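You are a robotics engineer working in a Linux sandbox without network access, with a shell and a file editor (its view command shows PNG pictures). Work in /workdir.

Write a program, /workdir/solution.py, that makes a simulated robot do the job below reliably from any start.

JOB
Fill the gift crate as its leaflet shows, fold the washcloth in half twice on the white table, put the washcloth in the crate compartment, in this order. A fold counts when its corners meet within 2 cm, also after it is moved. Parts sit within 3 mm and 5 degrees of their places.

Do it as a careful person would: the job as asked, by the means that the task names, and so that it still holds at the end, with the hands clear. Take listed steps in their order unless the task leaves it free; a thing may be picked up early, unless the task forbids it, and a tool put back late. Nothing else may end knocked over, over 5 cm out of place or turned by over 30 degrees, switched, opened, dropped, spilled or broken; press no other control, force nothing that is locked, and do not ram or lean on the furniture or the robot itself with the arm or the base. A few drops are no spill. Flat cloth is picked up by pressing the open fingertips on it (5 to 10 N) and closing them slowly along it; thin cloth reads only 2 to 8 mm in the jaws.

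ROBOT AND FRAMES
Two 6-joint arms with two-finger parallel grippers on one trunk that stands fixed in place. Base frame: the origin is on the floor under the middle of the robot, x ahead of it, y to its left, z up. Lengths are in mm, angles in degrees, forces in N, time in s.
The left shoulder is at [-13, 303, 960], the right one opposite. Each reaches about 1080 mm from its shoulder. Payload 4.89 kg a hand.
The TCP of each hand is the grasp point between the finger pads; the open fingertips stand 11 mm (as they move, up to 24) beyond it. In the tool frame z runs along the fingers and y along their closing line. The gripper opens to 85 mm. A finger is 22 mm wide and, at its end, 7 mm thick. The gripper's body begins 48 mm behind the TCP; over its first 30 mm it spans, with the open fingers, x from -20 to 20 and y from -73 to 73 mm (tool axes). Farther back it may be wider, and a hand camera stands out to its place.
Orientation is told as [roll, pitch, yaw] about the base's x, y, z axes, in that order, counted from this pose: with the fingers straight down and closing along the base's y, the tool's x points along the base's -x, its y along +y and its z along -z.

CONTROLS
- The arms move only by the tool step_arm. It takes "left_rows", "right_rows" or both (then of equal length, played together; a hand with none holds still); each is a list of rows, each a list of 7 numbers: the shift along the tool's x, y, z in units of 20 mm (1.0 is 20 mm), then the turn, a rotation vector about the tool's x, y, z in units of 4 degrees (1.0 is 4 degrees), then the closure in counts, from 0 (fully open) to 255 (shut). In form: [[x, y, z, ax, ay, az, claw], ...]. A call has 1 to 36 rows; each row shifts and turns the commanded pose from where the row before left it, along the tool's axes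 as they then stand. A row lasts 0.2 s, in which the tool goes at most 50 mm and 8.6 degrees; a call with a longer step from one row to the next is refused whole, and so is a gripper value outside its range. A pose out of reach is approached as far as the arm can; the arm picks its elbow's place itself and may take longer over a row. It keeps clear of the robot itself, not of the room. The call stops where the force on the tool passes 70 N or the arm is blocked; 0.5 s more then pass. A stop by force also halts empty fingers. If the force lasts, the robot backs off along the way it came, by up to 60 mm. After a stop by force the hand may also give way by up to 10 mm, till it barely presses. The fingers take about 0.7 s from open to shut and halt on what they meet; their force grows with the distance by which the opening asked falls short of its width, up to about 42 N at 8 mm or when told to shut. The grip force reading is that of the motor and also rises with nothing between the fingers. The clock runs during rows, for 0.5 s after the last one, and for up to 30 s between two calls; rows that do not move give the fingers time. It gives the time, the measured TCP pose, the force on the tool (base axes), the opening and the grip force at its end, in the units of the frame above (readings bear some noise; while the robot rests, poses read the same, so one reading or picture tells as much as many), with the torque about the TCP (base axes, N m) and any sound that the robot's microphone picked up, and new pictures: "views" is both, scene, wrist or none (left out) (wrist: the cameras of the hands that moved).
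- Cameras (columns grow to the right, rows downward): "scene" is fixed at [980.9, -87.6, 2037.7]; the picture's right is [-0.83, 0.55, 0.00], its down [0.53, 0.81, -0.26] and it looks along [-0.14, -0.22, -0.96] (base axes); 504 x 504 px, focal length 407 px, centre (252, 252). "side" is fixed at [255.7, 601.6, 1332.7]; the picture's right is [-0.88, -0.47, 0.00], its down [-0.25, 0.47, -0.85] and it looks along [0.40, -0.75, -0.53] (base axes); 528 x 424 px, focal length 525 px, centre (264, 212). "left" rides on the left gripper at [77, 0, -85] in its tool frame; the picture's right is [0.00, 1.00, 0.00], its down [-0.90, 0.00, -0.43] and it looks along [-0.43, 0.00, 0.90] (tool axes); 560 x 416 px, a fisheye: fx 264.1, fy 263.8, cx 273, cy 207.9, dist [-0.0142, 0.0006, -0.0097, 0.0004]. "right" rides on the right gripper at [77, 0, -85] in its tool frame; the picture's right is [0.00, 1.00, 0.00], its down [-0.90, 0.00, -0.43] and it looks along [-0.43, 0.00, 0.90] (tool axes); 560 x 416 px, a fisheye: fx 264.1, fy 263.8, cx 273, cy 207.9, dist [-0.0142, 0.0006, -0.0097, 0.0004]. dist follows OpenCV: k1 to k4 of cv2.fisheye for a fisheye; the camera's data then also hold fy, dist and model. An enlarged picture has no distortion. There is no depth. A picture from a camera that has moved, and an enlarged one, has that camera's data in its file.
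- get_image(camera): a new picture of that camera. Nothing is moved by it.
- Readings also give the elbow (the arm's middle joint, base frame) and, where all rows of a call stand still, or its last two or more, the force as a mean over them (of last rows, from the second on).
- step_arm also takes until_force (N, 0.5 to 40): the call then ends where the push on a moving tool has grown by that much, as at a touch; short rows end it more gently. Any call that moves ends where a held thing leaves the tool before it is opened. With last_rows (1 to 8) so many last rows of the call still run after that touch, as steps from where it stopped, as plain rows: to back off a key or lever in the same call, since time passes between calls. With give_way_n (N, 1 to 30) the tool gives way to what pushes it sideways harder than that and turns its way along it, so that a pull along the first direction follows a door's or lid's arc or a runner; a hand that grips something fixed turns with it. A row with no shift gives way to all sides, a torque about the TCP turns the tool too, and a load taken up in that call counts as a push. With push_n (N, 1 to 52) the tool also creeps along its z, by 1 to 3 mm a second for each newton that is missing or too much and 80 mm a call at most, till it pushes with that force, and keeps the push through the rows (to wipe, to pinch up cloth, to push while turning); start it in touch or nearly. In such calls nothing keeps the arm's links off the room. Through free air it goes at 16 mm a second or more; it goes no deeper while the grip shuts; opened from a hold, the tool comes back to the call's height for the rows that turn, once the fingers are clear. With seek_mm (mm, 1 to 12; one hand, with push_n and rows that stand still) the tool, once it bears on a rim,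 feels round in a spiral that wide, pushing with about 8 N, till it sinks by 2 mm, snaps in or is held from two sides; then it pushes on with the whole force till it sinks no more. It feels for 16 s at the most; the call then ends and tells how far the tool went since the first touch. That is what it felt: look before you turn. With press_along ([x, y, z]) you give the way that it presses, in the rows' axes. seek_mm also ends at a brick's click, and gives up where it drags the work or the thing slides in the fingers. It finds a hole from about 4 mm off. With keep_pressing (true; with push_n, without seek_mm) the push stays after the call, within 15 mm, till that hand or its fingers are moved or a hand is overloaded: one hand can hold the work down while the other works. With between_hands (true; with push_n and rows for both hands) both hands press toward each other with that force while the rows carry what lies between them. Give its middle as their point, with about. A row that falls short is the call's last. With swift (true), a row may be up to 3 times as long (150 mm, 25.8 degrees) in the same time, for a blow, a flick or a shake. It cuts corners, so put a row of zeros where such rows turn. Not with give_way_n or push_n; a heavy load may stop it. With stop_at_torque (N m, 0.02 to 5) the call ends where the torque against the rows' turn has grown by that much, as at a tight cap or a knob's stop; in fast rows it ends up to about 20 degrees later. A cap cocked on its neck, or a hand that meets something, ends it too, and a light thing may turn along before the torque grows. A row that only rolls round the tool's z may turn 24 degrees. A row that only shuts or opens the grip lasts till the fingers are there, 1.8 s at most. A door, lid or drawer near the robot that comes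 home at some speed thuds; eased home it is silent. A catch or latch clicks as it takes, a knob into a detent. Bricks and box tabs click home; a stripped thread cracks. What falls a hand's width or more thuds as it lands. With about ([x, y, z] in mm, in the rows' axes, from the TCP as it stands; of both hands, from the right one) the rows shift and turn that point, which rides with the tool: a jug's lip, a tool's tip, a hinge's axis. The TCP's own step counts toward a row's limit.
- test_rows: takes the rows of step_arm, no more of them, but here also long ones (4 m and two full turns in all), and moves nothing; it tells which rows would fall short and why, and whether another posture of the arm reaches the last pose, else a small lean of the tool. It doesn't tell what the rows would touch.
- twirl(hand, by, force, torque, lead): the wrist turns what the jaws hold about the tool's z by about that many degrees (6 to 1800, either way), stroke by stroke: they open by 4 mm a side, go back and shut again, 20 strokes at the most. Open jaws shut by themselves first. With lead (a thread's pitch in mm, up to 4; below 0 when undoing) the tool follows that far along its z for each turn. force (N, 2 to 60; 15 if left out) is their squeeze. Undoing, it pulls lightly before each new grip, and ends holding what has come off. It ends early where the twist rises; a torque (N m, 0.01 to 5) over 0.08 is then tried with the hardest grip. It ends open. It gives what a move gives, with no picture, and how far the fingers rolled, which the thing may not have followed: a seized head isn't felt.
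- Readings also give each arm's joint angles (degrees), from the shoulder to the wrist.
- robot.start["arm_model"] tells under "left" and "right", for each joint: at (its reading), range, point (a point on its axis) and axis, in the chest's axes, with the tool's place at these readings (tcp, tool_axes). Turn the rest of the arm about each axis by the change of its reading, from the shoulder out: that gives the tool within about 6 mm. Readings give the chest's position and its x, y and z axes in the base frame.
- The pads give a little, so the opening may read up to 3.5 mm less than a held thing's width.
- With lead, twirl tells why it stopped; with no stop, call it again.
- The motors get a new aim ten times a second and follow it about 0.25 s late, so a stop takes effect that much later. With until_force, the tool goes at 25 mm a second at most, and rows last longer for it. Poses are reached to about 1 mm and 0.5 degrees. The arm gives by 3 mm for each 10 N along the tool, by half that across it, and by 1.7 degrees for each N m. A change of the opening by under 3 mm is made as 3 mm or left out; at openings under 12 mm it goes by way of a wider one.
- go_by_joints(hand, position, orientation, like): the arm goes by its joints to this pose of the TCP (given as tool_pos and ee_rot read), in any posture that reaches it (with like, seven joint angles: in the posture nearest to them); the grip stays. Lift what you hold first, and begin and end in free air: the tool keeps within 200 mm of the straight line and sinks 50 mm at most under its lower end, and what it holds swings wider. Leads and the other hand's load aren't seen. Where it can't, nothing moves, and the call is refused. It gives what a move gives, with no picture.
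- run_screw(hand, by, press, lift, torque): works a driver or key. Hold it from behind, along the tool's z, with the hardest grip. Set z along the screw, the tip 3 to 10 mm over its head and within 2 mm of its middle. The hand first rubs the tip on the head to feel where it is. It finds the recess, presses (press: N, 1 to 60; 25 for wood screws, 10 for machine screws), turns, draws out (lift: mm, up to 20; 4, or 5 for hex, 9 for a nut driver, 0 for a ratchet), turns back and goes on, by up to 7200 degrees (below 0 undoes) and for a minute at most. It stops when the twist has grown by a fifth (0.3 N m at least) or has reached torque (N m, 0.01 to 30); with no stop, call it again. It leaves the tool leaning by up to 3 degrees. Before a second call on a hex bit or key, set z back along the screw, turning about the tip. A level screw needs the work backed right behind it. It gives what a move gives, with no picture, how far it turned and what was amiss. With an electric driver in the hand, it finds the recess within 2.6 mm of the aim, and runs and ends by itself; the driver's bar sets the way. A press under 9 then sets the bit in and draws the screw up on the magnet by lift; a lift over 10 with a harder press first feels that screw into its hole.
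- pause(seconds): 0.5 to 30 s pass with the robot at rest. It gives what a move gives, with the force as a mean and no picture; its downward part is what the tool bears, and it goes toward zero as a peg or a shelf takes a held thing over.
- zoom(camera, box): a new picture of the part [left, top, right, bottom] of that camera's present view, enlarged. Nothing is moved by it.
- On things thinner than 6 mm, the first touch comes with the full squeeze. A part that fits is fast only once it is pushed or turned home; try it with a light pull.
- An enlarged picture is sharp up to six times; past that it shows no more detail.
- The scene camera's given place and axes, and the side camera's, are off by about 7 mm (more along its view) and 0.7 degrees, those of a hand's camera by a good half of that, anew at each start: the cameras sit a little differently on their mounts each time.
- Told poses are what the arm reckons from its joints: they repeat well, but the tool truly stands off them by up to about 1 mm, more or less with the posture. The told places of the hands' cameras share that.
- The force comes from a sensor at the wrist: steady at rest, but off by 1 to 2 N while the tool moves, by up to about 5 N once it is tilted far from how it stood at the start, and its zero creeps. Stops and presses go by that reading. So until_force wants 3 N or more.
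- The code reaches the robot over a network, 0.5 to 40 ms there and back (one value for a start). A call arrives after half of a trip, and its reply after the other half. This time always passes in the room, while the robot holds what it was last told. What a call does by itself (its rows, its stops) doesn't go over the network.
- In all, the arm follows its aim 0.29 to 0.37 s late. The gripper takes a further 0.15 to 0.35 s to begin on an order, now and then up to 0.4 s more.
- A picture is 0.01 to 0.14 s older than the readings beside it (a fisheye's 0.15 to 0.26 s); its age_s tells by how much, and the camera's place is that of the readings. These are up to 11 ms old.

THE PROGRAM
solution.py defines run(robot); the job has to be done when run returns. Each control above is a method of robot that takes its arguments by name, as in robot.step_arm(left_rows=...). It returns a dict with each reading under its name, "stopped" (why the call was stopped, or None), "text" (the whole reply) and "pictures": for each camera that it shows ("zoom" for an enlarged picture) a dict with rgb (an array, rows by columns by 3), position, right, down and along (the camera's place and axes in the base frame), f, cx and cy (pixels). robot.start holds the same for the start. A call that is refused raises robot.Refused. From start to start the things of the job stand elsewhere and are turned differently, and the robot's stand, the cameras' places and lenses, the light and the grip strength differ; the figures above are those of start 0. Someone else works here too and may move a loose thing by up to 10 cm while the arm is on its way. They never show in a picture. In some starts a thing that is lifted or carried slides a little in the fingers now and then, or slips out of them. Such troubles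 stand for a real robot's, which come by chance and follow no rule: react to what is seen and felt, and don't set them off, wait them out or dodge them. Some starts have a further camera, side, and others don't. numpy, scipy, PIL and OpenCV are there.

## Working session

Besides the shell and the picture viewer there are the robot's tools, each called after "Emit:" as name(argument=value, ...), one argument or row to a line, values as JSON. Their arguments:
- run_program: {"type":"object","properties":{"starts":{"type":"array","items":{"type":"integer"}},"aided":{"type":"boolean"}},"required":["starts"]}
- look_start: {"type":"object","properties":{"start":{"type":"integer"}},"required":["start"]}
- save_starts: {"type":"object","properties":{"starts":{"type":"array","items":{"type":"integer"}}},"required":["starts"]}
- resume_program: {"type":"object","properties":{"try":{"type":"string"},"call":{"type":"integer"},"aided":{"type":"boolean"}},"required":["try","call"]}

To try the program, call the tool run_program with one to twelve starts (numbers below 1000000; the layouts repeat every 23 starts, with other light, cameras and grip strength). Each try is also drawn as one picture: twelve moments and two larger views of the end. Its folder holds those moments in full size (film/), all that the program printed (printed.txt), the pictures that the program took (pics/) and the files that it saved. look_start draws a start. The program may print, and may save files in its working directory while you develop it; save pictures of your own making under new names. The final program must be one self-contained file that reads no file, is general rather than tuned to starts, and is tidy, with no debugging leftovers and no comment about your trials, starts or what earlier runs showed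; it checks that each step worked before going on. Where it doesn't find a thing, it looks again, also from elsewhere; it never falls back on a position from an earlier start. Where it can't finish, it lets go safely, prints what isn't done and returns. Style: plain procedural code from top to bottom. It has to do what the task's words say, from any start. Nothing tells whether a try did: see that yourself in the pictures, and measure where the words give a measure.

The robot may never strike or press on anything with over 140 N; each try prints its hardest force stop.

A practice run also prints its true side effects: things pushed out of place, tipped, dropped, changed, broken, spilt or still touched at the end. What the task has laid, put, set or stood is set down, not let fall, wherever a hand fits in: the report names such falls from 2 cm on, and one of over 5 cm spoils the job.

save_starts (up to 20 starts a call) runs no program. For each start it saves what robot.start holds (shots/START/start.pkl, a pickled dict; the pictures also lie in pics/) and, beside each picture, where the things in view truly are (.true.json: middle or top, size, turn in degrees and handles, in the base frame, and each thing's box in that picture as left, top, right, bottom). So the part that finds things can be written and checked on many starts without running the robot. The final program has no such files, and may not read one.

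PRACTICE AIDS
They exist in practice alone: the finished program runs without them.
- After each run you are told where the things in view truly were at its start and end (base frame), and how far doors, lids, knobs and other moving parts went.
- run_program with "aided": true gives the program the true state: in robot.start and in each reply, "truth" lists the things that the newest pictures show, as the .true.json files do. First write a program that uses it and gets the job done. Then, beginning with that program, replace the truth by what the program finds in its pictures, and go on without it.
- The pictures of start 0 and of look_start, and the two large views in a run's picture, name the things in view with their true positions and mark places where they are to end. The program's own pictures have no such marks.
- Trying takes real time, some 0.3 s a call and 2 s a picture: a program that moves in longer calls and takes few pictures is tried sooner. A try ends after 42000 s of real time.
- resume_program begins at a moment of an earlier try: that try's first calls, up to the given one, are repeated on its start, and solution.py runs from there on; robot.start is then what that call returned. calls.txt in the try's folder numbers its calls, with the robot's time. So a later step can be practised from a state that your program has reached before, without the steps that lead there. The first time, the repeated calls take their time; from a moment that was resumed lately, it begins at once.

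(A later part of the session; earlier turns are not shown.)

```bash
cd /workdir/dev; cat p/b_geom* p/f_plan* p/h_clothsee* p/dbg.py p/dbg2.py x9.py; cat stat.py.txt; ls /tmp/b.py
```

```text
# ---------------------------------------------------------------- geometry

def unit(v):
    return v / np.maximum(np.linalg.norm(v, axis=-1, keepdims=True), 1e-9)


def heading(v):
    return np.degrees(np.arctan2(v[1], v[0]))


def toward(angle):
    return np.array([np.cos(np.radians(angle)), np.sin(np.radians(angle)), 0.0])


def wrapped(angle, period=360):
    return (angle + period / 2) % period - period / 2


def placed(position, turn=(0, 0, 0)):
    """The 4 x 4 matrix of a position and a rotation vector in degrees."""
    matrix = np.eye(4)
    matrix[:3, :3] = Rotation.from_rotvec(turn, degrees=True).as_matrix()
    matrix[:3, 3] = position
    return matrix


def carried(matrix, points):
    return np.asarray(points, float) @ matrix[:3, :3].T + matrix[:3, 3]


def frame(pose):
    matrix = placed(pose[:3])
    matrix[:3, :3] = Rotation.from_euler('ZXY', [pose[3], pose[4], -pose[5]], degrees=True).as_matrix() @ DOWN
    return matrix


def pose_of(matrix):
    yaw, roll, pitch = Rotation.from_matrix(matrix[:3, :3] @ DOWN).as_euler('ZXY', degrees=True)
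    return np.array([*matrix[:3, 3], yaw, roll, -pitch])


def tip_length(width):
    return np.interp(width, [0, 20, 40, 60, 85], [24, 23.6, 22, 18.5, 11])


def tip_pose(point, yaw, roll=0, tilt=0, width=0):
    """The pose that has the middle between the fingertips at the point."""
    pose = np.array([*point, yaw, roll, tilt], float)
    pose[:3] -= tip_length(width) * frame(pose)[:3, 2]
    return pose


def hand_points(width):
    """Points on the skin of the fingers, the gripper's body and its camera, in tool axes."""
    tip = tip_length(width)
    fingers = [(x * half, side * (width / 2 + y * thick), tip - back)
               for back, half, thick in ((0, 11, 8), (5, 11, 10), (16, 11, 12), (28, 13, 16), (38, 14, 22), (50, 20, 32))
               for x in (-1, 0, 1) for y in (0, 1) for side in (-1, 1)]
    body = [(x * deep, y * wide, z) for z, deep, wide in ((-48, 20, 66), (-78, 38, 66), (-120, 42, 42))
            for x in (-1, 0, 1) for y in (-1, -0.5, 0, 0.5, 1)]
    camera = [(x, y, z) for x in (55, 100) for y in (-24, 0, 24) for z in (-72, -115)]
    return np.array(fingers + body + camera)


OPEN_HAND = hand_points(70)


def shoulder(hand):
    return carried(table['axes'], [60, 420 * SIDE[hand], 960])


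def nearest_hand(point):
    return min(HANDS, key=lambda hand: np.linalg.norm(shoulder(hand) - point))


def lead_hand():
    """The hand that does what one hand can do alone."""
    return nearest_hand(world['crate'][:3, 3])


def other_hand(hand):
    return 'left' if hand == 'right' else 'right'


def free_line():
    """The y of the middle of the table's free part, to the left of the crate."""
    return max(world['crate'][1, 3] + 365, shoulder('left')[1] - 480)


def cramped():
    """Whether the right arm stands so far off that it reaches only the table's front, close beside the crate."""
    return lead_hand() == 'left'


def work_line():
    """The y at which the cloth is folded."""
    return world['crate'][1, 3] + 330 if cramped() else free_line()


def arm_layout(hand, pose):
    """For a pose: the span from shoulder to wrist, the last joint's angle, the gap to the wall, and the forearm's end."""
    tool = frame(pose)
    wrist = tool[:3, 3] - 242 * tool[:3, 2]
    out = wrist - shoulder(hand)
    swing = heading(out) + SIDE[hand] * np.degrees(np.arcsin(134 / max(np.hypot(*out[:2]), 134)))
    across = toward(swing + 90)
    forearm = wrist - 100 * unit(np.cross(tool[:3, 2], across)) + SIDE[hand] * 134 * across
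    rightmost = min(forearm[1] - 70, wrist[1] - 62, carried(tool, OPEN_HAND)[:, 1].min())
    gap = rightmost - world['crate'][1, 3] + WALL if 'crate' in world else np.inf
    return np.linalg.norm(forearm - shoulder(hand)), swing - pose[3], gap, forearm


def reachable(hand, pose):
    span, last_joint, gap, forearm = arm_layout(hand, pose)
    off_table = forearm[2] > TABLE + 110 or forearm[0] < table['front'] - 60
    return span < STRETCH and abs(last_joint) < 165 and gap > 0 and off_table

# ---------------------------------------------------------------- planning

def clearance(points, apart_from=None):
    """The least distance from the points to the table, the crate, the leaflet behind it and the parts."""
    offset = points - world['crate'][:3, 3]
    gaps = [offset[:, 2].min(), (125 + 0.5 * offset[:, 2] - offset[:, 0]).min()]
    for middle, half, rounding in solids(apart_from):
        beyond = np.abs(carried(np.linalg.inv(middle), points)) - half + rounding * (1 - UP)
        flat = np.linalg.norm(np.maximum(beyond[:, :2], 0), axis=1) + np.minimum(beyond[:, :2].max(1), 0) - rounding
        gaps.append(np.where((flat > 0) & (beyond[:, 2] > 0), np.hypot(flat, beyond[:, 2]), np.maximum(flat, beyond[:, 2])).min())
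    return min(gaps)


def body_points(name):
    """Points round a part's foot, middle and top, in its own axes."""
    x, y, height = SIZE[name]
    rims = [ring(0, 0, z, x / 2, 8) if name in DRUMS else oblong(-x / 2, x / 2, -y / 2, y / 2, z, 5) for z in (0, height / 2, height)]
    return np.vstack(rims)[:, :3]


def upright(name):
    return world[name][2, 2] > 0.9999


def grip_width(name, spin, roll):
    return SIZE[name][2 if roll else 1 if spin % 180 == 0 else 0]


def grasp(name, spin, roll, tilt, shallow):
    """The tool's frame in the part's axes. With a roll of 90 degrees the fingers close on the part's top and foot."""
    lean, height = np.radians(abs(tilt)), SIZE[name][2] / 2 if roll else GRIP_AT[name]
    beyond = 13 if roll or abs(tilt) > 60 else np.clip((height - 9.5 - 11 * np.sin(lean)) / np.cos(lean), 2, 13)
    matrix = frame(tip_pose(UP * height, spin, roll, tilt, grip_width(name, spin, roll)))
    return matrix @ placed(UP * max(beyond - shallow, -4 if roll else -1))


def room_for(name, tool, width):
    """How well the leading hand fits at a place: its clearance, or below zero where it cannot go."""
    hand = lead_hand()
    if tool[2, 2] > -0.48 or abs(tool[2, 1]) > 0.5:
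        return -1.0
    pose = pose_of(tool)
    if not reachable(hand, pose) or not reachable(hand, pose + 60 * RISE):
        return -1.0
    return min(clearance(carried(tool, hand_points(min(width, 85))), name), 9) - 0.004 * abs(pose[3] - heading(table['axes'][:, 0]))


def best_grasp(name, goals, shallow):
    """The best way to take a part and set it at one of the goals: the tool's frame at both ends, and the grip's width."""
    def merit(tool, width, least):
        room = room_for(name, tool, width)
        if room <= least:
            return -np.inf
        lean = np.degrees(np.arcsin(np.hypot(*tool[:2, 2])))
        return room - 0.05 * lean - 0.002 * max(0, lean - 30) ** 2 - 9 * abs(tool[2, 1]) - 0.05 * width

    best, plan = -np.inf, None
    kinds = [((0, 180), 0), ((90, 270), 0)][:1 + (name == 'soap')]
    if name in DRUMS:
        kinds = [(range(0, 360, 15), roll) for roll in ((0,) if upright(name) else (0, 90))]
    for spins, roll in kinds:
        width = grip_width(name, spins[0], roll)
        for tilt in range(-150, 151, 15):
            takes = [world[name] @ grasp(name, spin, roll, tilt, shallow) for spin in spins]
            take = max(takes, key=lambda tool: merit(tool, width + 16, 2.5))
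            if merit(take, width + 16, 2.5) > -np.inf:
                leave = max(goals @ grasp(name, spins[0], roll, tilt, shallow), key=lambda tool: merit(tool, width + 7, 1))
                score = merit(take, width + 16, 2.5) + merit(leave, width + 7, 1)
                if score > best:
                    best, plan = score, (take, leave, width)
    return plan


def seat_of(name):
    if name == 'soap':
        return world['crate'] @ seated['dish'] @ placed(UP * 14)
    return world['crate'] @ placed(SEAT[name], (0, 0, 90))


def free_spot(name):
    """A place in front of the crate with the most room round it."""
    spots = [placed(world['crate'][:3, 3] + [-170, y, 0]) for y in range(-60, 260, 20)]
    return max(spots, key=lambda spot: clearance(carried(spot, ring(0, 0, 19, 45, 10)[:, :3]), name) + clearance(carried(spot, [60 * UP]), name))


def turned(pose, step):
    return np.array([pose @ placed((0, 0, 0), UP * yaw) for yaw in range(0, 360, step)])


def plan_for(name):
    """A grasp that takes the part to its seat; else one that stands it in the open; else one that lays it there.

    Gives the tool's frame at both ends, the grip's width, and whether it ends in the seat.
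    """
    plan = upright(name) and best_grasp(name, turned(seat_of(name), 15 if name in DRUMS else 180), 0)
    if plan:
        return *plan, True
    spot = free_spot(name)
    choices = [turned(spot, 15)]
    if name in DRUMS and not upright(name):
        lying = turned(placed(UP * SIZE[name][0] / 2, (0, -90, 0)), 180)
        choices.append(np.vstack([spot @ placed((0, 0, 0), UP * yaw) @ lying for yaw in (0, -25, 25, -50, 50)]))
    for goals in choices:
        for shallow in (0, 5, 10, 17):
            plan = best_grasp(name, goals, shallow)
            if plan:
                return *plan, False
    return None


def clear_of(tool, distance):
    """The pose that far up from the tool's frame, along the faces of its fingers."""
    return pose_of(placed(distance * unit(UP - tool[2, 1] * tool[:3, 1])) @ tool)


def way_between(name, held, width, start, end):
    """Legs that take a held part from over the start to over the end: low, but clear even if it slides in the fingers."""
    hand = lead_hand()
    points = np.vstack([carried(held, body_points(name)), hand_points(width)])
    way = np.array([in_bounds(hand, start + share * (end - start)) for share in np.linspace(0, 1, 21)])
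    for pose in way:
        pose[2] -= carried(frame(pose), points)[:, 2].min() - TABLE - 24
        while min(clearance(carried(frame(pose - sag * RISE), points), name) for sag in (0, 8, 16)) < 11 and pose[2] < TABLE + 220:
            pose[2] += 3
    way[-1, 2] = max(way[-1, 2], end[2] + 35)
    way[:, 2] = maximum_filter1d(way[:, 2], 5)
    return [{hand: pose} for pose in way]

# ---------------------------------------------------------------- seeing the cloth

def outline_of(view, height):
    """The cloth's outline at that height over the table: counter-clockwise, with a point each millimetre."""
    grid, share = plan_view(view, 'cloth', world['crate'][:3, 3] + [-60, 300, 0], (300, 450), height, 1)
    mask = cv2.morphologyEx(np.uint8(cv2.GaussianBlur(share, (0, 0), 1) > 0.5), cv2.MORPH_OPEN, np.ones((5, 5)))
    contours = [each for each in cv2.findContours(mask, cv2.RETR_EXTERNAL, cv2.CHAIN_APPROX_NONE)[0] if cv2.contourArea(each) > 2000]
    if not contours:
        return None
    points = grid[0, 0, :2] + max(contours, key=cv2.contourArea)[::-1, 0]
    points = gaussian_filter1d(points, 1.5, axis=0, mode='wrap')
    length = np.cumsum(np.linalg.norm(points - np.roll(points, 1, axis=0), axis=1))
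    along = np.arange(0, length[-1])
    return np.column_stack([*(np.interp(along, length, each, period=length[-1]) for each in points.T), 0 * along + TABLE + height])


def cut_off(view):
    """Whether the cloth runs out of the picture or behind the fingers."""
    outline = outline_of(view, 8)
    return not in_sight(view, outline + 10 * unit(outline - outline.mean(0))).all()


def straight(points):
    """The line through a run of points: its middle, its direction, and how far the points stray from it."""
    middle = points.mean(0)
    way = np.linalg.svd(points - middle, full_matrices=False)[2][0]
    return middle, way * np.sign(way @ (points[-1] - points[0])), np.std(np.cross(points - middle, way)[:, 2])


def corners_of(view):
    """The corners of the cloth's outline, with the edges toward either hand and a merit for being square and flat."""
    outline = outline_of(view, 4)
    if outline is None:
        return []
    ahead, behind = (unit(np.roll(outline, shift, axis=0) - outline) for shift in (-14, 14))
    sharpness = np.where(np.cross(ahead, behind)[:, 2] > 0, (ahead * behind).sum(1), -1)
    corners = []
    for index in np.flatnonzero((sharpness > -0.6) & (sharpness == maximum_filter1d(sharpness, 25, mode='wrap'))):
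        runs = [outline.take(index + sign * np.arange(5, 29), axis=0, mode='wrap') for sign in (1, -1)]
        (a, right, stray), (b, left, other_stray) = map(straight, runs)
        beside = np.vstack([runs[0] - 6 * left, runs[1] - 6 * right])
        if np.cross(right, left)[2] < 0.5 or not in_sight(view, beside).all():
            continue
        point = a + right * np.cross(b - a, left)[2] / np.cross(right, left)[2]
        inside = point + np.mgrid[6:42:2, 6:42:2].T @ np.array([right, left])
        shade = np.log(sample(view['tones'], project(view, inside))[..., 0])
        flaws = [abs(right @ left) * 2, stray + other_stray, np.linalg.norm(point - outline[index]) / 5, 25 * np.hypot(*np.gradient(shade)).mean()]
        corners.append({'point': point, 'left': left, 'right': right, 'merit': -sum(flaws), 'outline': outline})
    return corners


def corner_near(view, point, span):
    """The best corner within span of a point, if there is a fair one."""
    near = [each for each in corners_of(view) if np.linalg.norm(each['point'] - point) < span and each['merit'] > -5]
    return max(near, key=lambda each: each['merit'] - np.linalg.norm(each['point'] - point) / 15, default=None)


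def best_pair(rights, lefts):
    """The two corners, for the right and the left hand, that are most likely the ends of one edge."""
    def merit(pair):
        right, left = pair
        length = np.linalg.norm(left['point'] - right['point'])
        way = (left['point'] - right['point']) / length
        bulge = np.cross(way, left['outline'] - left['point'])[:, 2].max()
        return (right['merit'] + left['merit'] + 3 * (right['left'] - left['right']) @ way + 4 * way[1]
                - max(180 - length, length - CLOTH, 0) / 10 - bulge / 12)

    pairs = [(right, left) for right in rights for left in lefts if np.linalg.norm(right['point'] - left['point']) > 120]
    return max(pairs, key=merit, default=None)


def oblong_of(view, height):
    """The rectangle round the cloth: its pose with x pointing away from the robot, its size, and how well it is filled."""
    outline = outline_of(view, height)
    if outline is None:
        return None, np.zeros(2), 0.0
    yaw = wrapped(cv2.minAreaRect(np.float32(outline[:, :2]))[2], 90)
    pose = placed([*outline[:, :2].mean(0), TABLE], (0, 0, yaw))
    local = carried(np.linalg.inv(pose), outline)[:, :2]
    low, high = local.min(0), local.max(0)
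    return pose @ placed([*(low + high) / 2, 0]), high - low, cv2.contourArea(np.float32(local)) / np.prod(high - low)


def open_corner(view, pose, size, side):
    """Where the open side of the doubled cloth meets its left (1) or right (-1) end, if that is to be seen."""
    outline = outline_of(view, 6)
    if outline is None:
        return None
    outline = outline[in_sight(view, outline - 5 * pose[:3, 0] + 5 * side * pose[:3, 1])]
    x, y = (carried(np.linalg.inv(pose), outline)[:, :2] * [1, -side] + size / 2).T
    on_side, on_end = x[(np.abs(y - 36) < 18) & (np.abs(x) < 25)], y[(np.abs(x - 28) < 18) & (np.abs(y) < 25)]
    if min(len(on_side), len(on_end)) < 12:
        return None
    return carried(pose, [np.median(on_side) - size[0] / 2, side * (size[1] / 2 - np.median(on_end)), 0])
import os, re, time, pickle
_LOG = open('log.txt', 'w')
np.set_printoptions(suppress=True, precision=1, linewidth=250)
def LOG(*a): print('%.1f' % now.get('clock', 0), *a, file=_LOG, flush=True)
_F = {}
def FORCE(k):
    if _F.pop(k, 0): LOG('FORCED', k); return True
    return False
def START(): return int(re.findall(r'start(\d+)', os.getcwd())[0])
def TRUE(r, name):
    t = next((dict(t) for t in r.get('truth', []) if name in t['name']), None)
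    for k in ('centre', 'top', 'own_corners'):
        if t and k in t: t[k] = carried(table['axes'], t[k]).round(1)
    if t and 'yaw' in t: t['yaw'] = round(t['yaw'] + heading(table['axes'][:, 0]), 1)
    return t
_TN = {'dish': 'dish', 'soap': 'honey', 'jar': 'jar', 'tablet': 'tablet', 'vial': 'vial', 'crate': 'gift crate'}
def TR(name, pose):
    t = TRUE(now, _TN[name])
    if t is None: return ''
    c = pose[:3, 3] + pose[:3, 2] * SIZE[name][2] / 2
    return 'ERR %s %s tilt %s' % ((c - t['centre']).round(1), '' if name in DRUMS else round(wrapped(heading(pose[:, 0]) - t['yaw'], 180), 1), t.get('tilt'))

def NOISE(): return ' '.join('!!' + l[:110] for l in now.get('text', '').split('\n') if re.search('sound|reach|heard|thud|left the', l))
def INHAND(name):
    t = TRUE(now, _TN[name])
    return '' if t is None else 'TRUE in tool %s tilt %s' % (carried(np.linalg.inv(measured('right')), t['centre']), t.get('tilt'))

def OWN():
    t = TRUE(now, 'washcloth')
    return None if t is None else np.array(t['own_corners'])
def CERR(p):
    o = OWN()
    if o is None: return ''
    i = np.linalg.norm((o - p)[:, :2], axis=1).argmin(); return 'c%d %s' % (i, (p - o[i]).round(1))
_ORD = [0, 1, 2, 3]
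def ORDER(o, tag):
    if tag == 'top of arc':
        low = sorted(np.argsort(o[:, 2])[:2], key=lambda i: o[i, 1]); high = sorted(np.argsort(o[:, 2])[2:], key=lambda i: o[i, 1])
        _ORD[:] = [low[0], high[0], high[1], low[1]]
    return _ORD
def CLOG(tag):
    o = OWN()
    if o is None: return LOG('CLOTH', tag, 'unseen')
    o = o[ORDER(o, tag)]
    D = o[:, None] - o[None]; t = TRUE(now, 'washcloth')
    LOG('CLOTH', tag, (o[0] - [table['front'], world['crate'][1, 3], 740]).astype(int).tolist(), (o[1:] - o[0]).astype(int).tolist(), 'max2d %.0f 3d %.0f' % (np.linalg.norm(D[..., :2], axis=2).max(), np.linalg.norm(D, axis=2).max()), 'open', t['lies_open'], 'top', t['top_z'] - 740)
def TRC(pose):
    t = TRUE(now, 'gift crate')
    return '' if t is None else 'true %s %s' % (t.get('centre', t.get('top')), t.get('yaw'))
_look = look
_n = [0]
def look(robot, name, *a, **k):
    v = _look(robot, name, *a, **k)
    _n[0] += 1
    os.makedirs('v', exist_ok=True)
    raw = {q: v[q] for q in v if q not in ('tones', 'hue', 'strength', 'red', 'tensor', 'rgb')}
    raw['png'] = cv2.imencode('.png', v['rgb'])[1]
    pickle.dump((raw, {q: now[q] for q in now if q != 'pictures'}, dict(world), dict(mount), dict(white), dict(table)), open('v/%03d.pkl' % _n[0], 'wb'))
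    LOG('look', _n[0], name)
    return v
_cs, _count = cloth_shape, [0]
def cloth_shape(robot):
    _count[0] += 1
    if _count[0] > 6: raise RuntimeError('enough')
    return _cs(robot)
import re,glob,ast,numpy as np
for f in sorted(glob.glob('/workdir/runs/%s*/log.txt'%__import__('sys').argv[1])):
    L=open(f).read().replace('np.float64','').split('\n')
    m=re.search(r'\{.*?\}',L[0]); V=eval(m.group(0)) if m else {}
    S=[(l.split()[2],np.array(ast.literal_eval(re.search(r'\[\[.*\]\]',l).group(0))),re.search(r'max2d (\d+)',l).group(1)) for l in L if ' CLOTH ' in l and '[[' in l]
    i=next((i for i,s in enumerate(S) if s[0]=='arc2'),None)
    if i is None: continue
    a=[s for s in S[:i] if s[0]=='SHAPE'][-1][1]; b=next((s for s in S[i:] if s[0]=='SHAPE'),None); e=next((s for s in S[i:] if s[0]=='END'),None)
    fm=lambda s:'' if s is None else ' '.join('%3d,%3d'%tuple(q[:2]) for q in s[1])+' =%s'%s[2]
    print(f.split('/')[3][:3],f.split('start')[1][:-8].rjust(3),'sh%s n%s d%s s%s'%tuple(V.get(k) for k in ('shear','narrow','deep','short')),'| f1 %3d,%3d %3d,%3d'%(*a[0,:2],*(a[1]-a[2])[:2]),'| f2',fm(b),'| end',fm(e))
/tmp/b.py
```

```bash
cd /workdir/dev; cat p/g_parts*; grep -n "def levelled" -A22 p/e_fit.py; cat ed.py off.py
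```

```text
# ---------------------------------------------------------------- looking round

def go_over(robot, hand, pose, level=880, **options):
    """Takes an empty hand to a pose by way of a level that clears everything on the table, and slowly below that."""
    way = [here(hand), np.array(pose, float)]
    above = [{hand: end + RISE * max(0, level - end[2])} for end in way]
    if not move(robot, *above[int(way[0][2] > level - 3):], step=45, **options):
        return False
    return way[1][2] > level - 1 or move(robot, {hand: way[1]}, step=16)


def viewpoint(hand, target, yaw, distance, least_tilt=0):
    """A pose within reach from which the hand's camera has the target in the free part of its picture."""
    for tilt in range(least_tilt, 50, 5):
        pose = np.array([0, 0, 0, yaw, 0, tilt], float)
        pose[:3] = target - carried(frame(pose), np.array([77, 0, -85]) + distance * np.array([-0.26, 0, 0.966]))
        if arm_layout(hand, pose)[0] < STRETCH - 10:
            break
    return pose


def look_at(robot, hand, target, yaw, distance, least_tilt=0):
    """Takes a picture of the target. The yaw is counted from the way that the robot faces."""
    go_over(robot, hand, viewpoint(hand, target, yaw + heading(table['axes'][:, 0]), distance, least_tilt), level=865, width=85)
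    return look(robot, hand)


def park(robot, hand):
    go_over(robot, hand, np.array([shoulder(hand)[0] + 420, work_line() + 330 * SIDE[hand], 1000, -30 * SIDE[hand], 0, 0]), width=85)


def square_up():
    """Turns the axes that places are given in, so that they run along those of the crate and the table."""
    angle = heading(world['crate'][:, 0])
    for notes, name in ((table, 'axes'), (world, 'crate')):
        notes[name] = placed((0, 0, 0), -angle * UP) @ notes[name]
    aim.update({hand: pose_of(measured(hand)) for hand in HANDS})


def sight_crate(robot):
    """Finds the crate roughly from afar. If it is hidden, each arm in turn draws back and looks out as well."""
    cameras = [name for name in ('scene', 'side') if name in robot.start['pictures']]
    for hand in (None, *HANDS):
        if hand is not None:
            out = (here(hand)[:3] - shoulder(hand)) * (1 - UP)
            drawn_back = shoulder(hand) + min(400, np.linalg.norm(out)) * unit(out) + 130 * UP
            move(robot, {hand: np.array([*drawn_back, heading(out), 0, 30])}, step=25)
            cameras.append(hand)
        if any(spot_crate(look(robot, name), 0.55 if name in HANDS else 0.42) for name in cameras):
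            white.clear()
            wood.clear()
            return square_up()
    raise RuntimeError('the crate is not to be seen')


def find_crate(robot):
    """Finds the crate with the leading hand's camera, from over its last place or from beside that. Gives that view."""
    hand = lead_hand()
    for offset in ((-50, 0, 0), (-50, 120, 0), (-120, -60, 0)):
        view = look_at(robot, hand, world['crate'][:3, 3] + offset, 0, 380, 5)
        if hand not in mount:
            find_fingers(view)
        if spot_crate(view):
            return view
    raise RuntimeError('the crate is not to be seen')


def track_crate(view):
    """Updates the crate's pose from a close picture. Tells whether it was seen."""
    for span, turn in ((12, 4), (60, 16)):
        pose, quality = fit(view, 'crate', world['crate'], span, np.arange(-turn, turn + 1, 2))
        LOG('track crate', pose[:2, 3], round(heading(pose[:, 0]), 2), 'q %.2f' % quality, TRC(pose))
        if quality > 0.64:
            note_crate(pose)
            return True
    return False


def find_part(robot, name, expected):
    """Looks at a part from three sides and notes how it lies. If it is not near the expected pose, looks all round."""
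    hand = lead_hand()
    world.pop(name, None)
    for outlook in (None, (-120, -60, 0), (-120, 230, 0), (-60, -200, -50), (0, 0, 0), (-40, -60, 60), (-100, 120, -60)):
        if outlook is not None:
            view = look_at(robot, hand, world['crate'][:3, 3] + [*outlook[:2], 0], outlook[2], 300, 10)
            expected = patch_of(view, name)
        if expected is None:
            continue
        middle = middle_of(name, expected)
        views = [look_at(robot, hand, middle, yaw + chance.uniform(-8, 8), 230, tilt) for yaw, tilt in ((-42, 20), (0, 0), (42, 20))]
        if np.all(np.abs(carried(np.linalg.inv(world['crate']), middle)[:2]) < (110, 190)) and not track_crate(views[1]):
            find_crate(robot)
        pose, quality = locate(views, name, expected)
        LOG('located', name, middle_of(name, pose), 'lean %.0f' % np.degrees(np.arccos(min(1, pose[2, 2]))), 'q %.2f' % quality, TR(name, pose))
        if quality > 0.6:
            world[name] = pose
            return
    raise RuntimeError('the %s is not to be seen' % name)


def survey(robot):
    """Finds the crate and the table's edge, calibrates the leading hand's camera, and notes where the parts stand."""
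    sight_crate(robot)
    hand = lead_hand()
    park(robot, other_hand(hand))
    for least in (0.82, 0.8, 0.72, 0.6):
        views = [find_crate(robot)]
        views += [look_at(robot, hand, world['crate'][:3, 3] + [-35, -60, 20], yaw, 260) for yaw in (80, -80)]
        quality = calibrate(views)
        LOG('calibrated', quality, mount[hand][:3, 3], world['crate'][:2, 3], heading(world['crate'][:, 0]))
        edge = np.array([world['crate'][0, 3] - 150, work_line(), TABLE])
        if abs(heading(world['crate'][:, 0])) > 1:
            square_up()
        elif quality > least and any(spot_table(look_at(robot, hand, edge - [0, y, 0], 0, 330)) for y in (115, 35)):
            break
    else:
        raise RuntimeError('the crate and the table cannot be measured')
    for name in SIZE:
        if not any(spot(view, name) for view in views):
            find_part(robot, name, None)


# ---------------------------------------------------------------- filling the crate

def drag_clear(robot, name):
    """Draws a part that the fingers do not fit round into the open, with the shut fingertips on its top. Gives its new pose."""
    hand = lead_hand()
    start, middle = world[name], middle_of(name, world[name])
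    top = middle + UP * (min(SIZE[name] / (2 * np.abs(start[2, :3]) + 1e-6)) - 6 * (name == 'dish'))
    outline = middle + (carried(start, body_points(name)) - middle) * 0.9 + 5 * UP

    def room(way):
        front, right = (outline + way).min(0)[:2] - [table['front'] + 15, world['crate'][1, 3] - WALL + 15]
        return min(front, right, clearance(np.vstack([outline + gone * unit(way) for gone in np.arange(10, np.linalg.norm(way) + 1, 5)]), name))

    def serves(way):
        world[name] = placed(way) @ start
        return plan_for(name) is not None

    ways = [length * toward(angle) for length in (25, 50, 80, 120) for angle in range(0, 360, 30)]
    ways.sort(key=lambda way: 0.05 * (way[0] / 2 + np.linalg.norm(way)) - min(room(way), 5))
    way = next((way for way in ways if room(way) > 0 and serves(way)), ways[0])
    poses = [tip_pose(top + 3 * UP, yaw, 0, tilt) for tilt in (0, 15, 30) for yaw in range(-90, 91, 15)]
    pose = max(poses, key=lambda pose: room_for(name, frame(pose), 0) - 0.05 * pose[5])
    LOG('DRAG', name, way, pose)
    if go_over(robot, hand, pose + 60 * RISE, width=0):
        move(robot, {hand: pose - 10 * RISE}, step=4, until_force=3)
        move(robot, {hand: here(hand) + [*way, 0, 0, 0]}, step=5, push_n=6, press_along=downward(hand))
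    move(robot, {hand: here(hand) + 60 * RISE}, step=20)
    return placed(way) @ start


def holds(width):
    return -5 < now[lead_hand() + '_grip_width'] - width < 3


def take(robot, name, tool, width):
    """Looks at the part from just over it and grips it. Gives its pose in the tool's axes, or None if it is not held."""
    hand = lead_hand()
    expected = world[name]
    hover = 40 + carried(expected, body_points(name))[:, 2].max() - carried(expected, UP * GRIP_AT[name])[2]
    if not go_over(robot, hand, clear_of(tool, hover), width=min(width + 16, 85)):
        return None
    view = look(robot, hand)
    for other in SIZE:
        if other != name and other not in seated:
            spot(view, other)
    turns = (0,) if name in DRUMS and upright(name) else np.arange(-9, 10, 3)
    pose, quality = fit(view, name, expected, 14 if upright(name) else 4, turns, placed(middle_of(name, expected)))
    LOG('close', name, pose[:3, 3], round(heading(pose[:, 0]), 1), 'q %.2f' % quality, TR(name, pose))
    tool = pose @ np.linalg.inv(expected) @ tool
    if quality < 0.45 or room_for(name, tool, width + 16) < 1:
        return None
    move(robot, {hand: clear_of(tool, hover)})
    if move(robot, {hand: pose_of(tool)}, step=5, until_force=6):
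        move(robot, {hand: pose_of(tool)})
    if np.linalg.norm(here(hand)[:3] - tool[:3, 3]) > 4:
        return None
    grip(robot, [hand], width - 9)
    return np.linalg.inv(tool) @ pose if holds(width) else None


def lower(robot, pose):
    """Lowers the leading hand till what it holds bears on something. Gives how far over the pose that is."""
    hand = lead_hand()
    if move(robot, {hand: pose + 18 * RISE}, step=5, until_force=5):
        move(robot, {hand: pose + 15 * RISE})
        move(robot, {hand: pose - 4 * RISE}, step=1.5, until_force=3)
    LOG('lowered, above %.1f' % (here(hand)[2] - pose[2]))
    return here(hand)[2] - pose[2]


def feel_in(robot, pose, idle):
    """Slides a part that bears on the rim in a widening spiral under a light push, till it sinks."""
    hand = lead_hand()
    rim = here(hand)[2]
    for turns in np.arange(0, 4, 0.5):
        level = here(hand)[2]
        spiral = [pose[:3] + (0.8 + each) * toward(360 * each) for each in turns + np.arange(0.1, 0.55, 0.1)]
        move(robot, *[{hand: np.array([x, y, level, *pose[3:]])} for x, y, _ in spiral], step=0.7,
             push_n=max(1, 5 + idle), press_along=downward(hand))
        if here(hand)[2] < rim - 4 or now['stopped']:
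            break
    LOG('FELT', turns, 'above %.1f' % (here(hand)[2] - pose[2]))


def carry(robot, name, held, goal, width, to_seat):
    """Carries the held part till the tool is at the goal, and lets it bear there. After a stop, lowers it where it is."""
    hand = lead_hand()
    goal = np.linalg.inv(world['crate']) @ goal
    arrived = move(robot, *way_between(name, held, width, here(hand), pose_of(world['crate'] @ goal)), step=22)
    if not holds(width):
        return
    if not arrived:
        move(robot, {hand: here(hand) - 90 * RISE}, step=3, until_force=4)
        return
    over_seat = to_seat and track_crate(look(robot, hand))
    pose = pose_of(world['crate'] @ goal)
    move(robot, {hand: pose + RISE * (here(hand)[2] - pose[2])}, step=10)
    idle = now[hand + '_force'][2]
    if lower(robot, pose) > 2.5 and over_seat and holds(width):
        feel_in(robot, pose, idle)


def shift_part(robot, name, tool, goal, width, to_seat):
    """Moves a part once: to its seat, or to where it can be taken better. Gives the pose at which it should be now."""
    hand = lead_hand()
    expected, held = world[name], take(robot, name, tool, width)
    if held is not None:
        carry(robot, name, held, goal, width, to_seat)
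        expected = measured(hand) @ held
    grip(robot, [hand], min(max(width + 7, jaws[hand]), 85))
    move(robot, {hand: clear_of(measured(hand), 45)}, step=15)
    return expected


def in_seat(name):
    """Tells whether the part, as last seen, sits down in its seat, and notes it if so."""
    off = np.linalg.inv(seat_of(name)) @ world[name]
    turn = 0 if name in DRUMS else wrapped(heading(off[:, 0]), 180)
    seated.pop(name, None)
    if upright(name) and np.hypot(*off[:2, 3]) < 4 and off[2, 3] < 4 and abs(turn) < 4:
        seated[name] = np.linalg.inv(world['crate']) @ seat_of(name) @ placed([*np.clip(off[:2, 3], -1, 1), 0], UP * turn)
        world[name] = world['crate'] @ seated[name]
        LOG('SEATED', name, off[:3, 3], round(turn, 1))
    return name in seated


def put_part(robot, name):
    """Shifts a part till it is seen in its seat; drags it if two grasps in a row fail. Gives how many shifts it took."""
    in_vain = 0
    for shifts in range(14):
        if in_seat(name):
            return shifts
        before = middle_of(name, world[name])
        plan = plan_for(name) if in_vain % 3 < 2 else None
        LOG('PLAN', name, plan and (pose_of(plan[0]), pose_of(plan[1]), *plan[2:]))
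        find_part(robot, name, shift_part(robot, name, *plan) if plan else drag_clear(robot, name))
        in_vain = in_vain + 1 if np.linalg.norm(middle_of(name, world[name]) - before) < 4 else 0
    raise RuntimeError('the %s does not go into its place' % name)


def fill_crate(robot):
    """Puts the parts in. Where one gave trouble, those put in before it are looked at again; the dish is under the soap."""
    for count, name in enumerate(SIZE):
        if put_part(robot, name) > 1:
            for other in list(SIZE)[1:count]:
                find_part(robot, other, world[other])
                put_part(robot, other)
319:def levelled(name, pose):
320-    """The same solid with handier axes: foot down if both ends are alike, y level if round, upright if nearly so."""
321-    if name not in ('jar', 'vial') and pose[2, 2] < 0:
322-        pose = nudged(name, pose, (0, 0, 0, 180, 0, 0))
323-    if name in DRUMS:
324-        pose = nudged(name, pose, (0, 0, 0, 0, 0, heading(pose[2])))
325-    if pose[2, 2] > 0 and np.hypot(*pose[2, :2]) * max(SIZE[name][0], 40) < 4.5:
326-        pose = placed(middle_of(name, pose) - UP * SIZE[name][2] / 2, UP * heading(pose[:, 0]))
327-        pose[2, 3] = pose[2, 3] if pose[2, 3] > TABLE + 3.5 else TABLE
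328-    return pose
329-
330-
331-def locate(views, name, expected):
332-    """Seeks a part in any posture, by refining ever fewer and better guesses. Gives its pose and how well it fits."""
333-    middle = colour_centre(views, name)
334-    if middle is None:
335-        return expected, 0.0
336-    for view in views:
337-        radius = 0.9 * max(SIZE[name]) * view['f'] / np.linalg.norm(eye(view)[:3, 3] - middle)
338-        view['patch'] = coloured(view, name) * cv2.circle(np.zeros(view['hue'].shape), np.int32(project(view, middle)), int(radius), 1, -1)
339-    upright = placed(middle - UP * SIZE[name][2] / 2)
340-    guesses = [expected] * 3 + [nudged(name, upright @ placed((0, 0, 0), UP * yaw), (0, 0, 0, *lean))
341-                                for yaw in range(0, 360, 20) for lean in ((0, 0, 0), (90, 0, 0), (0, 90, 0), (0, 180, 0))]
def sub(f,a,b,c=1):
    s=open(f).read(); assert a in s,(f,a); open(f,'w').write(s.replace(a,b) if c==0 else s.replace(a,b,c))
def redef(f,name,new):
    import re
    s=open(f).read(); m=re.search(r'^def %s\(.*?(?=^def |^# ---|\Z)'%name,s,re.S|re.M); assert m,name
    open(f,'w').write((s[:m.start()]+(new.strip('\n')+'\n\n\n' if new else '')+s[m.end():]).rstrip('\n')+'\n')
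import sys, pickle, json, glob, os
sys.path.insert(0,'/workdir/dev')
from vis import grid
_src=''.join(open('/workdir/dev/p/'+f).read() for f in sorted(os.listdir('/workdir/dev/p')) if f[1]=='_')
open('/tmp/_all.py','w').write(_src)
exec(compile(_src,'/tmp/_all.py','exec'))
np.set_printoptions(suppress=True, precision=2, linewidth=220)
def LOG(*a): pass
table['axes']=np.eye(4)
def truths(k):
    T={}
    for f in glob.glob(f'/workdir/shots/{k%23}/pics/*.true.json'):
        for t in json.load(open(f))['things']: T[t['name']]=t
    return T
def views9(k):
    V=pickle.load(open(f'/workdir/runs/009_start{k}/views.pkl','rb')); out={}
    for n,v in V.items():
        h='left' if n.startswith('cloth') else 'right'
        base=V[n.replace('z','')]
        now[h+'_tool_pos']=base[2][:3,3]; now[h+'_ee_rot']=Rotation.from_matrix(base[2][:3,:3]@DOWN).as_euler('xyz',degrees=True); now[h+'_grip_width']=85.3
        out[n]=view_of(v[0],h); out[n]['truth']=base[1]
    return out
def draw(view, pts, col=(255,0,0), s=2, im=None):
    im=cv2.resize(view['rgb'],None,fx=s,fy=s,interpolation=cv2.INTER_CUBIC) if im is None else im
    for u in project(view,pts): cv2.circle(im,(int((u[0]+.5)*s),int((u[1]+.5)*s)),1,col,-1)
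    return im
def TR(*a): return ''
NOISE=INHAND=TRC=CERR=CLOG=TR
_last=[None]
def recall(run, n):
    if _last[0]!=run:
        _last[0]=run; wood.clear()
        for i in (1,2): _recall(run,i)
    return _recall(run,n)
def _recall(run, n):
    raw, nw, w, m, wh, *tb = pickle.load(open(f'/workdir/runs/{run}/v/{n:03d}.pkl','rb'))
    for d,s in ((now,nw),(world,w),(mount,m),(white,wh)): d.clear(); d.update(s)
    table['front']=w['crate'][0,3]-245 if 'crate' in w else 0
    table.update(tb[0] if tb else {'axes':np.eye(4)})
    raw=dict(raw); raw['rgb']=cv2.imdecode(raw.pop('png'),1)
    v=view_of(raw,raw['name']); return v
TN={'dish':'bamboo soap dish','soap':'honey soap','jar':'bath salts jar','tablet':'pink bath tablet','vial':'bath oil vial'}
def true_pose(t,n): return placed(np.array(t['centre'])-[0,0,SIZE[n][2]//2],(0,0,t['yaw']))
def allviews(pat):
    for f in sorted(glob.glob(f'/workdir/runs/{pat}/v/*.pkl')):
        run,i=f.split('/')[3],int(f[-7:-4]); yield run,i,recall(run,i)
def cloth_true():
    return next((t for t in now.get('truth',[]) if t['name']=='washcloth'),None)
def top_view(v,c,half=170,z=744,s=1.0):
    g=np.arange(-half,half,1/s); X,Y=np.meshgrid(c[0]-g,c[1]-g,indexing='ij')
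    im=sample(v['rgb'],project(v,np.stack([X,Y,X*0+z],-1))).copy()
    return im,(lambda p:(int((c[1]-p[1]+half)*s),int((c[0]-p[0]+half)*s)))
def sheet(ims,cols,out='/tmp/c.png'):
    ims=list(ims)
    while len(ims)%cols: ims.append(ims[0]*0)
    cv2.imwrite(out,np.vstack([np.hstack(ims[i:i+cols]) for i in range(0,len(ims),cols)])[...,::-1])
def mark(im,uv,v,t=None):
    for k in corners_of(v):
        for e,col in (('left',(0,0,255)),('right',(255,255,0))): cv2.line(im,uv(k['point']),uv(k['point']+30*k[e]),col,1)
        cv2.putText(im,'%.1f'%-k['merit'],uv(k['point']-14*(k['left']+k['right'])),0,0.45,(0,0,0))
    for i,p in enumerate(t['own_corners'] if t else []): cv2.circle(im,uv(p),3,(255,0,0),1)
import re
def looks(run,pat,back=0):
    out=[];last=[]
    for l in open(f'/workdir/runs/{run}/log.txt'):
        if ' look ' in l: last.append(int(l.split()[2]))
        if re.search(pat,l): out.append(last[-1-back])
    return out
```

```bash
cd /workdir/runs; ls -d 02[78]*; for d in 027_start*; do k=${d#*start}; if [ $((k%23)) = 19 ]; then echo == $d; grep -E "calibrated|CLOTH (SHAPE|PUSHED)|overhang|FAILED" $d/log.txt | cut -c1-200 | tail -12; fi; done; cat /workdir/dev/x12.py; cat 028*/log.txt | tail -40 | cut -c1-220
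```

```text
027_start180
027_start203
027_start226
027_start249
027_start272
027_start36
027_start40
027_start43
027_start61
027_start68
027_start80
027_start91
028_start19
== 027_start180
445.3 CLOTH SHAPE [12, 197, 5] [[-2, 0, 6], [0, 0, 11], [5, 4, 21]] max2d 9 3d 22 open 0.27 top 35.0
445.3 overhang -9 [143.  141.4]
445.3 CLOTH PUSHED [12, 197, 5] [[-2, 0, 6], [0, 0, 11], [5, 4, 21]] max2d 9 3d 22 open 0.27 top 35.0
457.9 overhang 30 [143.  141.4]
457.9 CLOTH PUSHED [-25, 199, -9] [[-2, 0, 5], [-4, 0, 18], [0, 5, 30]] max2d 7 3d 30 open 0.26 top 34.0
470.9 CLOTH SHAPE [-25, 199, -9] [[-2, 0, 5], [-4, 0, 18], [0, 5, 30]] max2d 7 3d 30 open 0.26 top 34.0
470.9 overhang 31 [143.2 141.2]
470.9 CLOTH PUSHED [-25, 199, -9] [[-2, 0, 5], [-4, 0, 18], [0, 5, 30]] max2d 7 3d 30 open 0.26 top 34.0
484.2 CLOTH SHAPE [-25, 199, -9] [[-2, 0, 5], [-4, 0, 18], [0, 5, 30]] max2d 7 3d 30 open 0.26 top 34.0
484.2 overhang 31 [143.1 141.3]
484.2 CLOTH PUSHED [-25, 199, -9] [[-2, 0, 5], [-4, 0, 18], [0, 5, 30]] max2d 7 3d 30 open 0.26 top 34.0
490.8 FAILED the washcloth does not lie folded in the compartment
== 027_start203
406.3 CLOTH SHAPE [331, 365, 18] [[-37, -167, -15], [-303, -165, -15], [-252, 99, -15]] max2d 346 3d 346 open 0.81 top 35.0
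466.7 CLOTH SHAPE [8, 197, 9] [[8, -5, 4], [5, 253, 0], [8, 272, -6]] max2d 278 3d 278 open 0.53 top 30.0
493.1 CLOTH SHAPE [2, 211, 8] [[9, -3, 3], [11, 266, 4], [10, 272, -1]] max2d 276 3d 276 open 0.51 top 24.0
522.9 CLOTH SHAPE [1, 209, 4] [[9, -3, 5], [3, -7, 31], [6, 6, 42]] max2d 14 3d 43 open 0.26 top 46.0
522.9 overhang 2 [145.9 152.8]
522.9 CLOTH PUSHED [1, 209, 4] [[9, -3, 5], [3, -7, 31], [6, 6, 42]] max2d 14 3d 43 open 0.26 top 46.0
534.7 overhang 30 [145.9 152.8]
534.7 CLOTH PUSHED [-24, 208, -9] [[5, -3, 8], [-4, -9, 37], [-2, 3, 48]] max2d 13 3d 48 open 0.28 top 39.0
546.9 CLOTH SHAPE [-24, 208, -9] [[5, -3, 8], [-4, -9, 37], [-2, 3, 48]] max2d 13 3d 48 open 0.28 top 39.0
546.9 overhang 35 [147.1 152.2]
546.9 CLOTH PUSHED [-24, 208, -9] [[5, -3, 8], [-4, -9, 37], [-2, 3, 48]] max2d 13 3d 48 open 0.28 top 39.0
552.9 FAILED enough
== 027_start226
420.8 CLOTH SHAPE [24, 190, 7] [[5, -8, 3], [0, -4, 9], [4, -1, 21]] max2d 10 3d 21 open 0.27 top 31.0
420.8 overhang -21 [145.2 146. ]
420.8 CLOTH PUSHED [24, 190, 7] [[5, -8, 3], [0, -4, 9], [4, -1, 21]] max2d 10 3d 21 open 0.27 top 31.0
432.9 overhang 28 [145.2 146. ]
432.9 CLOTH PUSHED [-26, 192, 0] [[5, -9, 6], [-1, -4, 15], [2, -1, 28]] max2d 11 3d 28 open 0.27 top 31.0
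445.2 CLOTH SHAPE [-26, 192, 0] [[5, -9, 6], [-1, -4, 15], [2, -1, 28]] max2d 11 3d 28 open 0.27 top 31.0
445.2 overhang 29 [144. 146.]
445.2 CLOTH PUSHED [-26, 192, 0] [[5, -9, 6], [-1, -4, 15], [2, -1, 28]] max2d 11 3d 28 open 0.27 top 31.0
457.6 CLOTH SHAPE [-26, 192, 0] [[5, -9, 6], [-1, -4, 15], [2, -1, 28]] max2d 11 3d 28 open 0.27 top 31.0
457.6 overhang 29 [144.  145.9]
457.6 CLOTH PUSHED [-26, 192, 0] [[5, -9, 6], [-1, -4, 15], [2, -1, 28]] max2d 11 3d 28 open 0.27 top 31.0
463.6 FAILED the washcloth does not lie folded in the compartment
== 027_start249
426.3 CLOTH SHAPE [-4, 197, 4] [[2, -7, 6], [-4, -2, 13], [6, -2, 21]] max2d 11 3d 22 open 0.26 top 33.0
426.3 overhang 8 [145.  144.2]
426.3 CLOTH PUSHED [-4, 197, 4] [[2, -7, 6], [-4, -2, 13], [6, -2, 21]] max2d 11 3d 22 open 0.26 top 33.0
437.9 overhang 30 [145.  144.2]
437.9 CLOTH PUSHED [-25, 198, -5] [[1, -8, 7], [-6, -3, 18], [1, -1, 30]] max2d 9 3d 30 open 0.26 top 33.0
450.7 CLOTH SHAPE [-25, 198, -5] [[1, -8, 7], [-6, -3, 18], [1, -1, 30]] max2d 9 3d 30 open 0.26 top 33.0
450.7 overhang 34 [145. 144.]
450.7 CLOTH PUSHED [-25, 198, -5] [[1, -8, 7], [-6, -3, 18], [1, -1, 30]] max2d 9 3d 30 open 0.26 top 33.0
463.4 CLOTH SHAPE [-25, 198, -5] [[1, -8, 7], [-6, -3, 18], [1, -1, 30]] max2d 9 3d 30 open 0.26 top 33.0
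463.4 overhang 34 [144.9 143.9]
463.4 CLOTH PUSHED [-25, 198, -5] [[1, -8, 7], [-6, -3, 18], [1, -1, 30]] max2d 9 3d 30 open 0.26 top 33.0
469.6 FAILED the washcloth does not lie folded in the compartment
== 027_start272
17.5 calibrated 0.5041666666666667 [0.3 8.9 1.7] [ 870.5 -257.5] 0.47445176702788117
32.8 calibrated 0.7134404057480981 [2.4 3.9 0.6] [ 873.8 -257.1] 0.30080667586898774
774.2 FAILED the soap does not go into its place
def run(robot):
    table['axes'] = placed((0, 0, 0), -45 * UP); table['front'] = 620
    now.update(robot.start)
    aim.update({hand: pose_of(measured(hand)) for hand in HANDS})
    jaws.update({hand: 85 for hand in HANDS})
    world['crate'] = placed([875, -267, 740])
    park(robot, 'right')
    move(robot, {'left': here('left') + 60 * RISE}, {'left': np.array([690, -30, 950, -45, 0, 0.])}, {'left': np.array([690, -30, 950, 90, 0, 0.])})
    LOG(now['left_joint angles'])
    for y in (10, -27, -60, -100, -150):
        for turn in (0, 15, 30):
            at = lambda x, z, lean, width, t=turn: scoop_pose(np.array([620 + x, y, 740 + z]), lean, width, t)
            first = at(-68, -30, 74, 85)
            poses = [np.array([690, y, 950, 90 + turn, 0, 0.]), np.array([*first[:2], 900, *first[3:]]), first, at(-9, -30, 74, 85), at(-7, 3, 78, 85), at(-3, 8, 60, 45, turn / 2), at(-3, 8, 40, 45, 0), at(32, 78, 40, 10, 0), at(82, 193, 40, 10, 0)]
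            poses += [scoop_pose(np.array([875 + x, -201, 746 + z]), 40, 10) for x, z in ((55, 195), (-36, 24))]
            r = robot.test_rows(left_rows=rows_through('left', poses))
            LOG(y, turn, r['text'][:330].replace('\n', ' '))
3.0 move [('r', [165.4, -267.0, 1000.0, 30.0, 0.0, 0.0], [-0.0, 0.5, 0.2, -0.2, -0.1, -0.0], [-0.2, -0.5, 0.1], [0.06, -0.05, 0.0], 85.2)]   
9.2 move [('l', [690.0, -30.0, 950.0, 90.0, 0.0, 0.0], [0.3, 0.2, 0.0, 0.2, 0.3, -0.0], [0.0, -0.2, -0.2], [0.04, 0.02, -0.01], 85.2)]   
9.2 [-23.3, -1.3, 0.0, 120.6, 119.1, 89.9, 111.8]
9.2 10 0 left hand would fall short: row 2, 3, 4, 5, 6, 7, 8 (row 2: the arm would meet the robot's body; short by 50.0 mm and 25.0 degrees; another posture of the arm reaches the last pose)
9.2 10 15 left hand would fall short: row 3, 4, 5, 6, 7 (row 3: the arm would meet the robot's body; short by 87.0 mm and 0.0 degrees; another posture of the arm reaches the last pose)
9.2 10 30 left hand would fall short: row 2, 3, 4 (row 2: joint 6 at its end (1 is at the shoulder); short by 28.0 mm and 14.0 degrees; another posture of the arm reaches the last pose)
9.2 -27 0 left hand would fall short: row 3, 4, 5, 6 (row 3: the arm would meet the robot's body; short by 116.0 mm and 0.0 degrees; another posture of the arm reaches the last pose)
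9.2 -27 15 left hand would fall short: row 3, 4 (row 3: the arm would meet the robot's body; short by 59.0 mm and 0.0 degrees; another posture of the arm reaches the last pose)
9.2 -27 30 left hand would fall short: row 2, 3, 4, 5 (row 2: joint 6 at its end (1 is at the shoulder); short by 39.0 mm and 19.0 degrees; another posture of the arm reaches the last pose)
9.2 -60 0 left hand would fall short: row 3, 4 (row 3: the arm would meet the robot's body; short by 96.0 mm and 0.0 degrees; another posture of the arm reaches the last pose)
9.2 -60 15 every row is in reach
9.2 -60 30 left hand would fall short: row 2, 3, 4, 5 (row 2: joint 6 at its end (1 is at the shoulder); short by 49.0 mm and 24.0 degrees; another posture of the arm reaches the last pose)
9.2 -100 0 every row is in reach
9.2 -100 15 every row is in reach
9.2 -100 30 left hand would fall short: row 2, 3, 4, 5, 6 (row 2: joint 6 at its end (1 is at the shoulder); short by 60.0 mm and 30.0 degrees; another posture of the arm reaches the last pose)
9.2 -150 0 every row is in reach
9.2 -150 15 every row is in reach
9.2 -150 30 left hand would fall short: row 2, 3, 4, 5, 6 (row 2: joint 6 at its end (1 is at the shoulder); short by 72.0 mm and 36.0 degrees; another posture of the arm reaches the last pose)
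```

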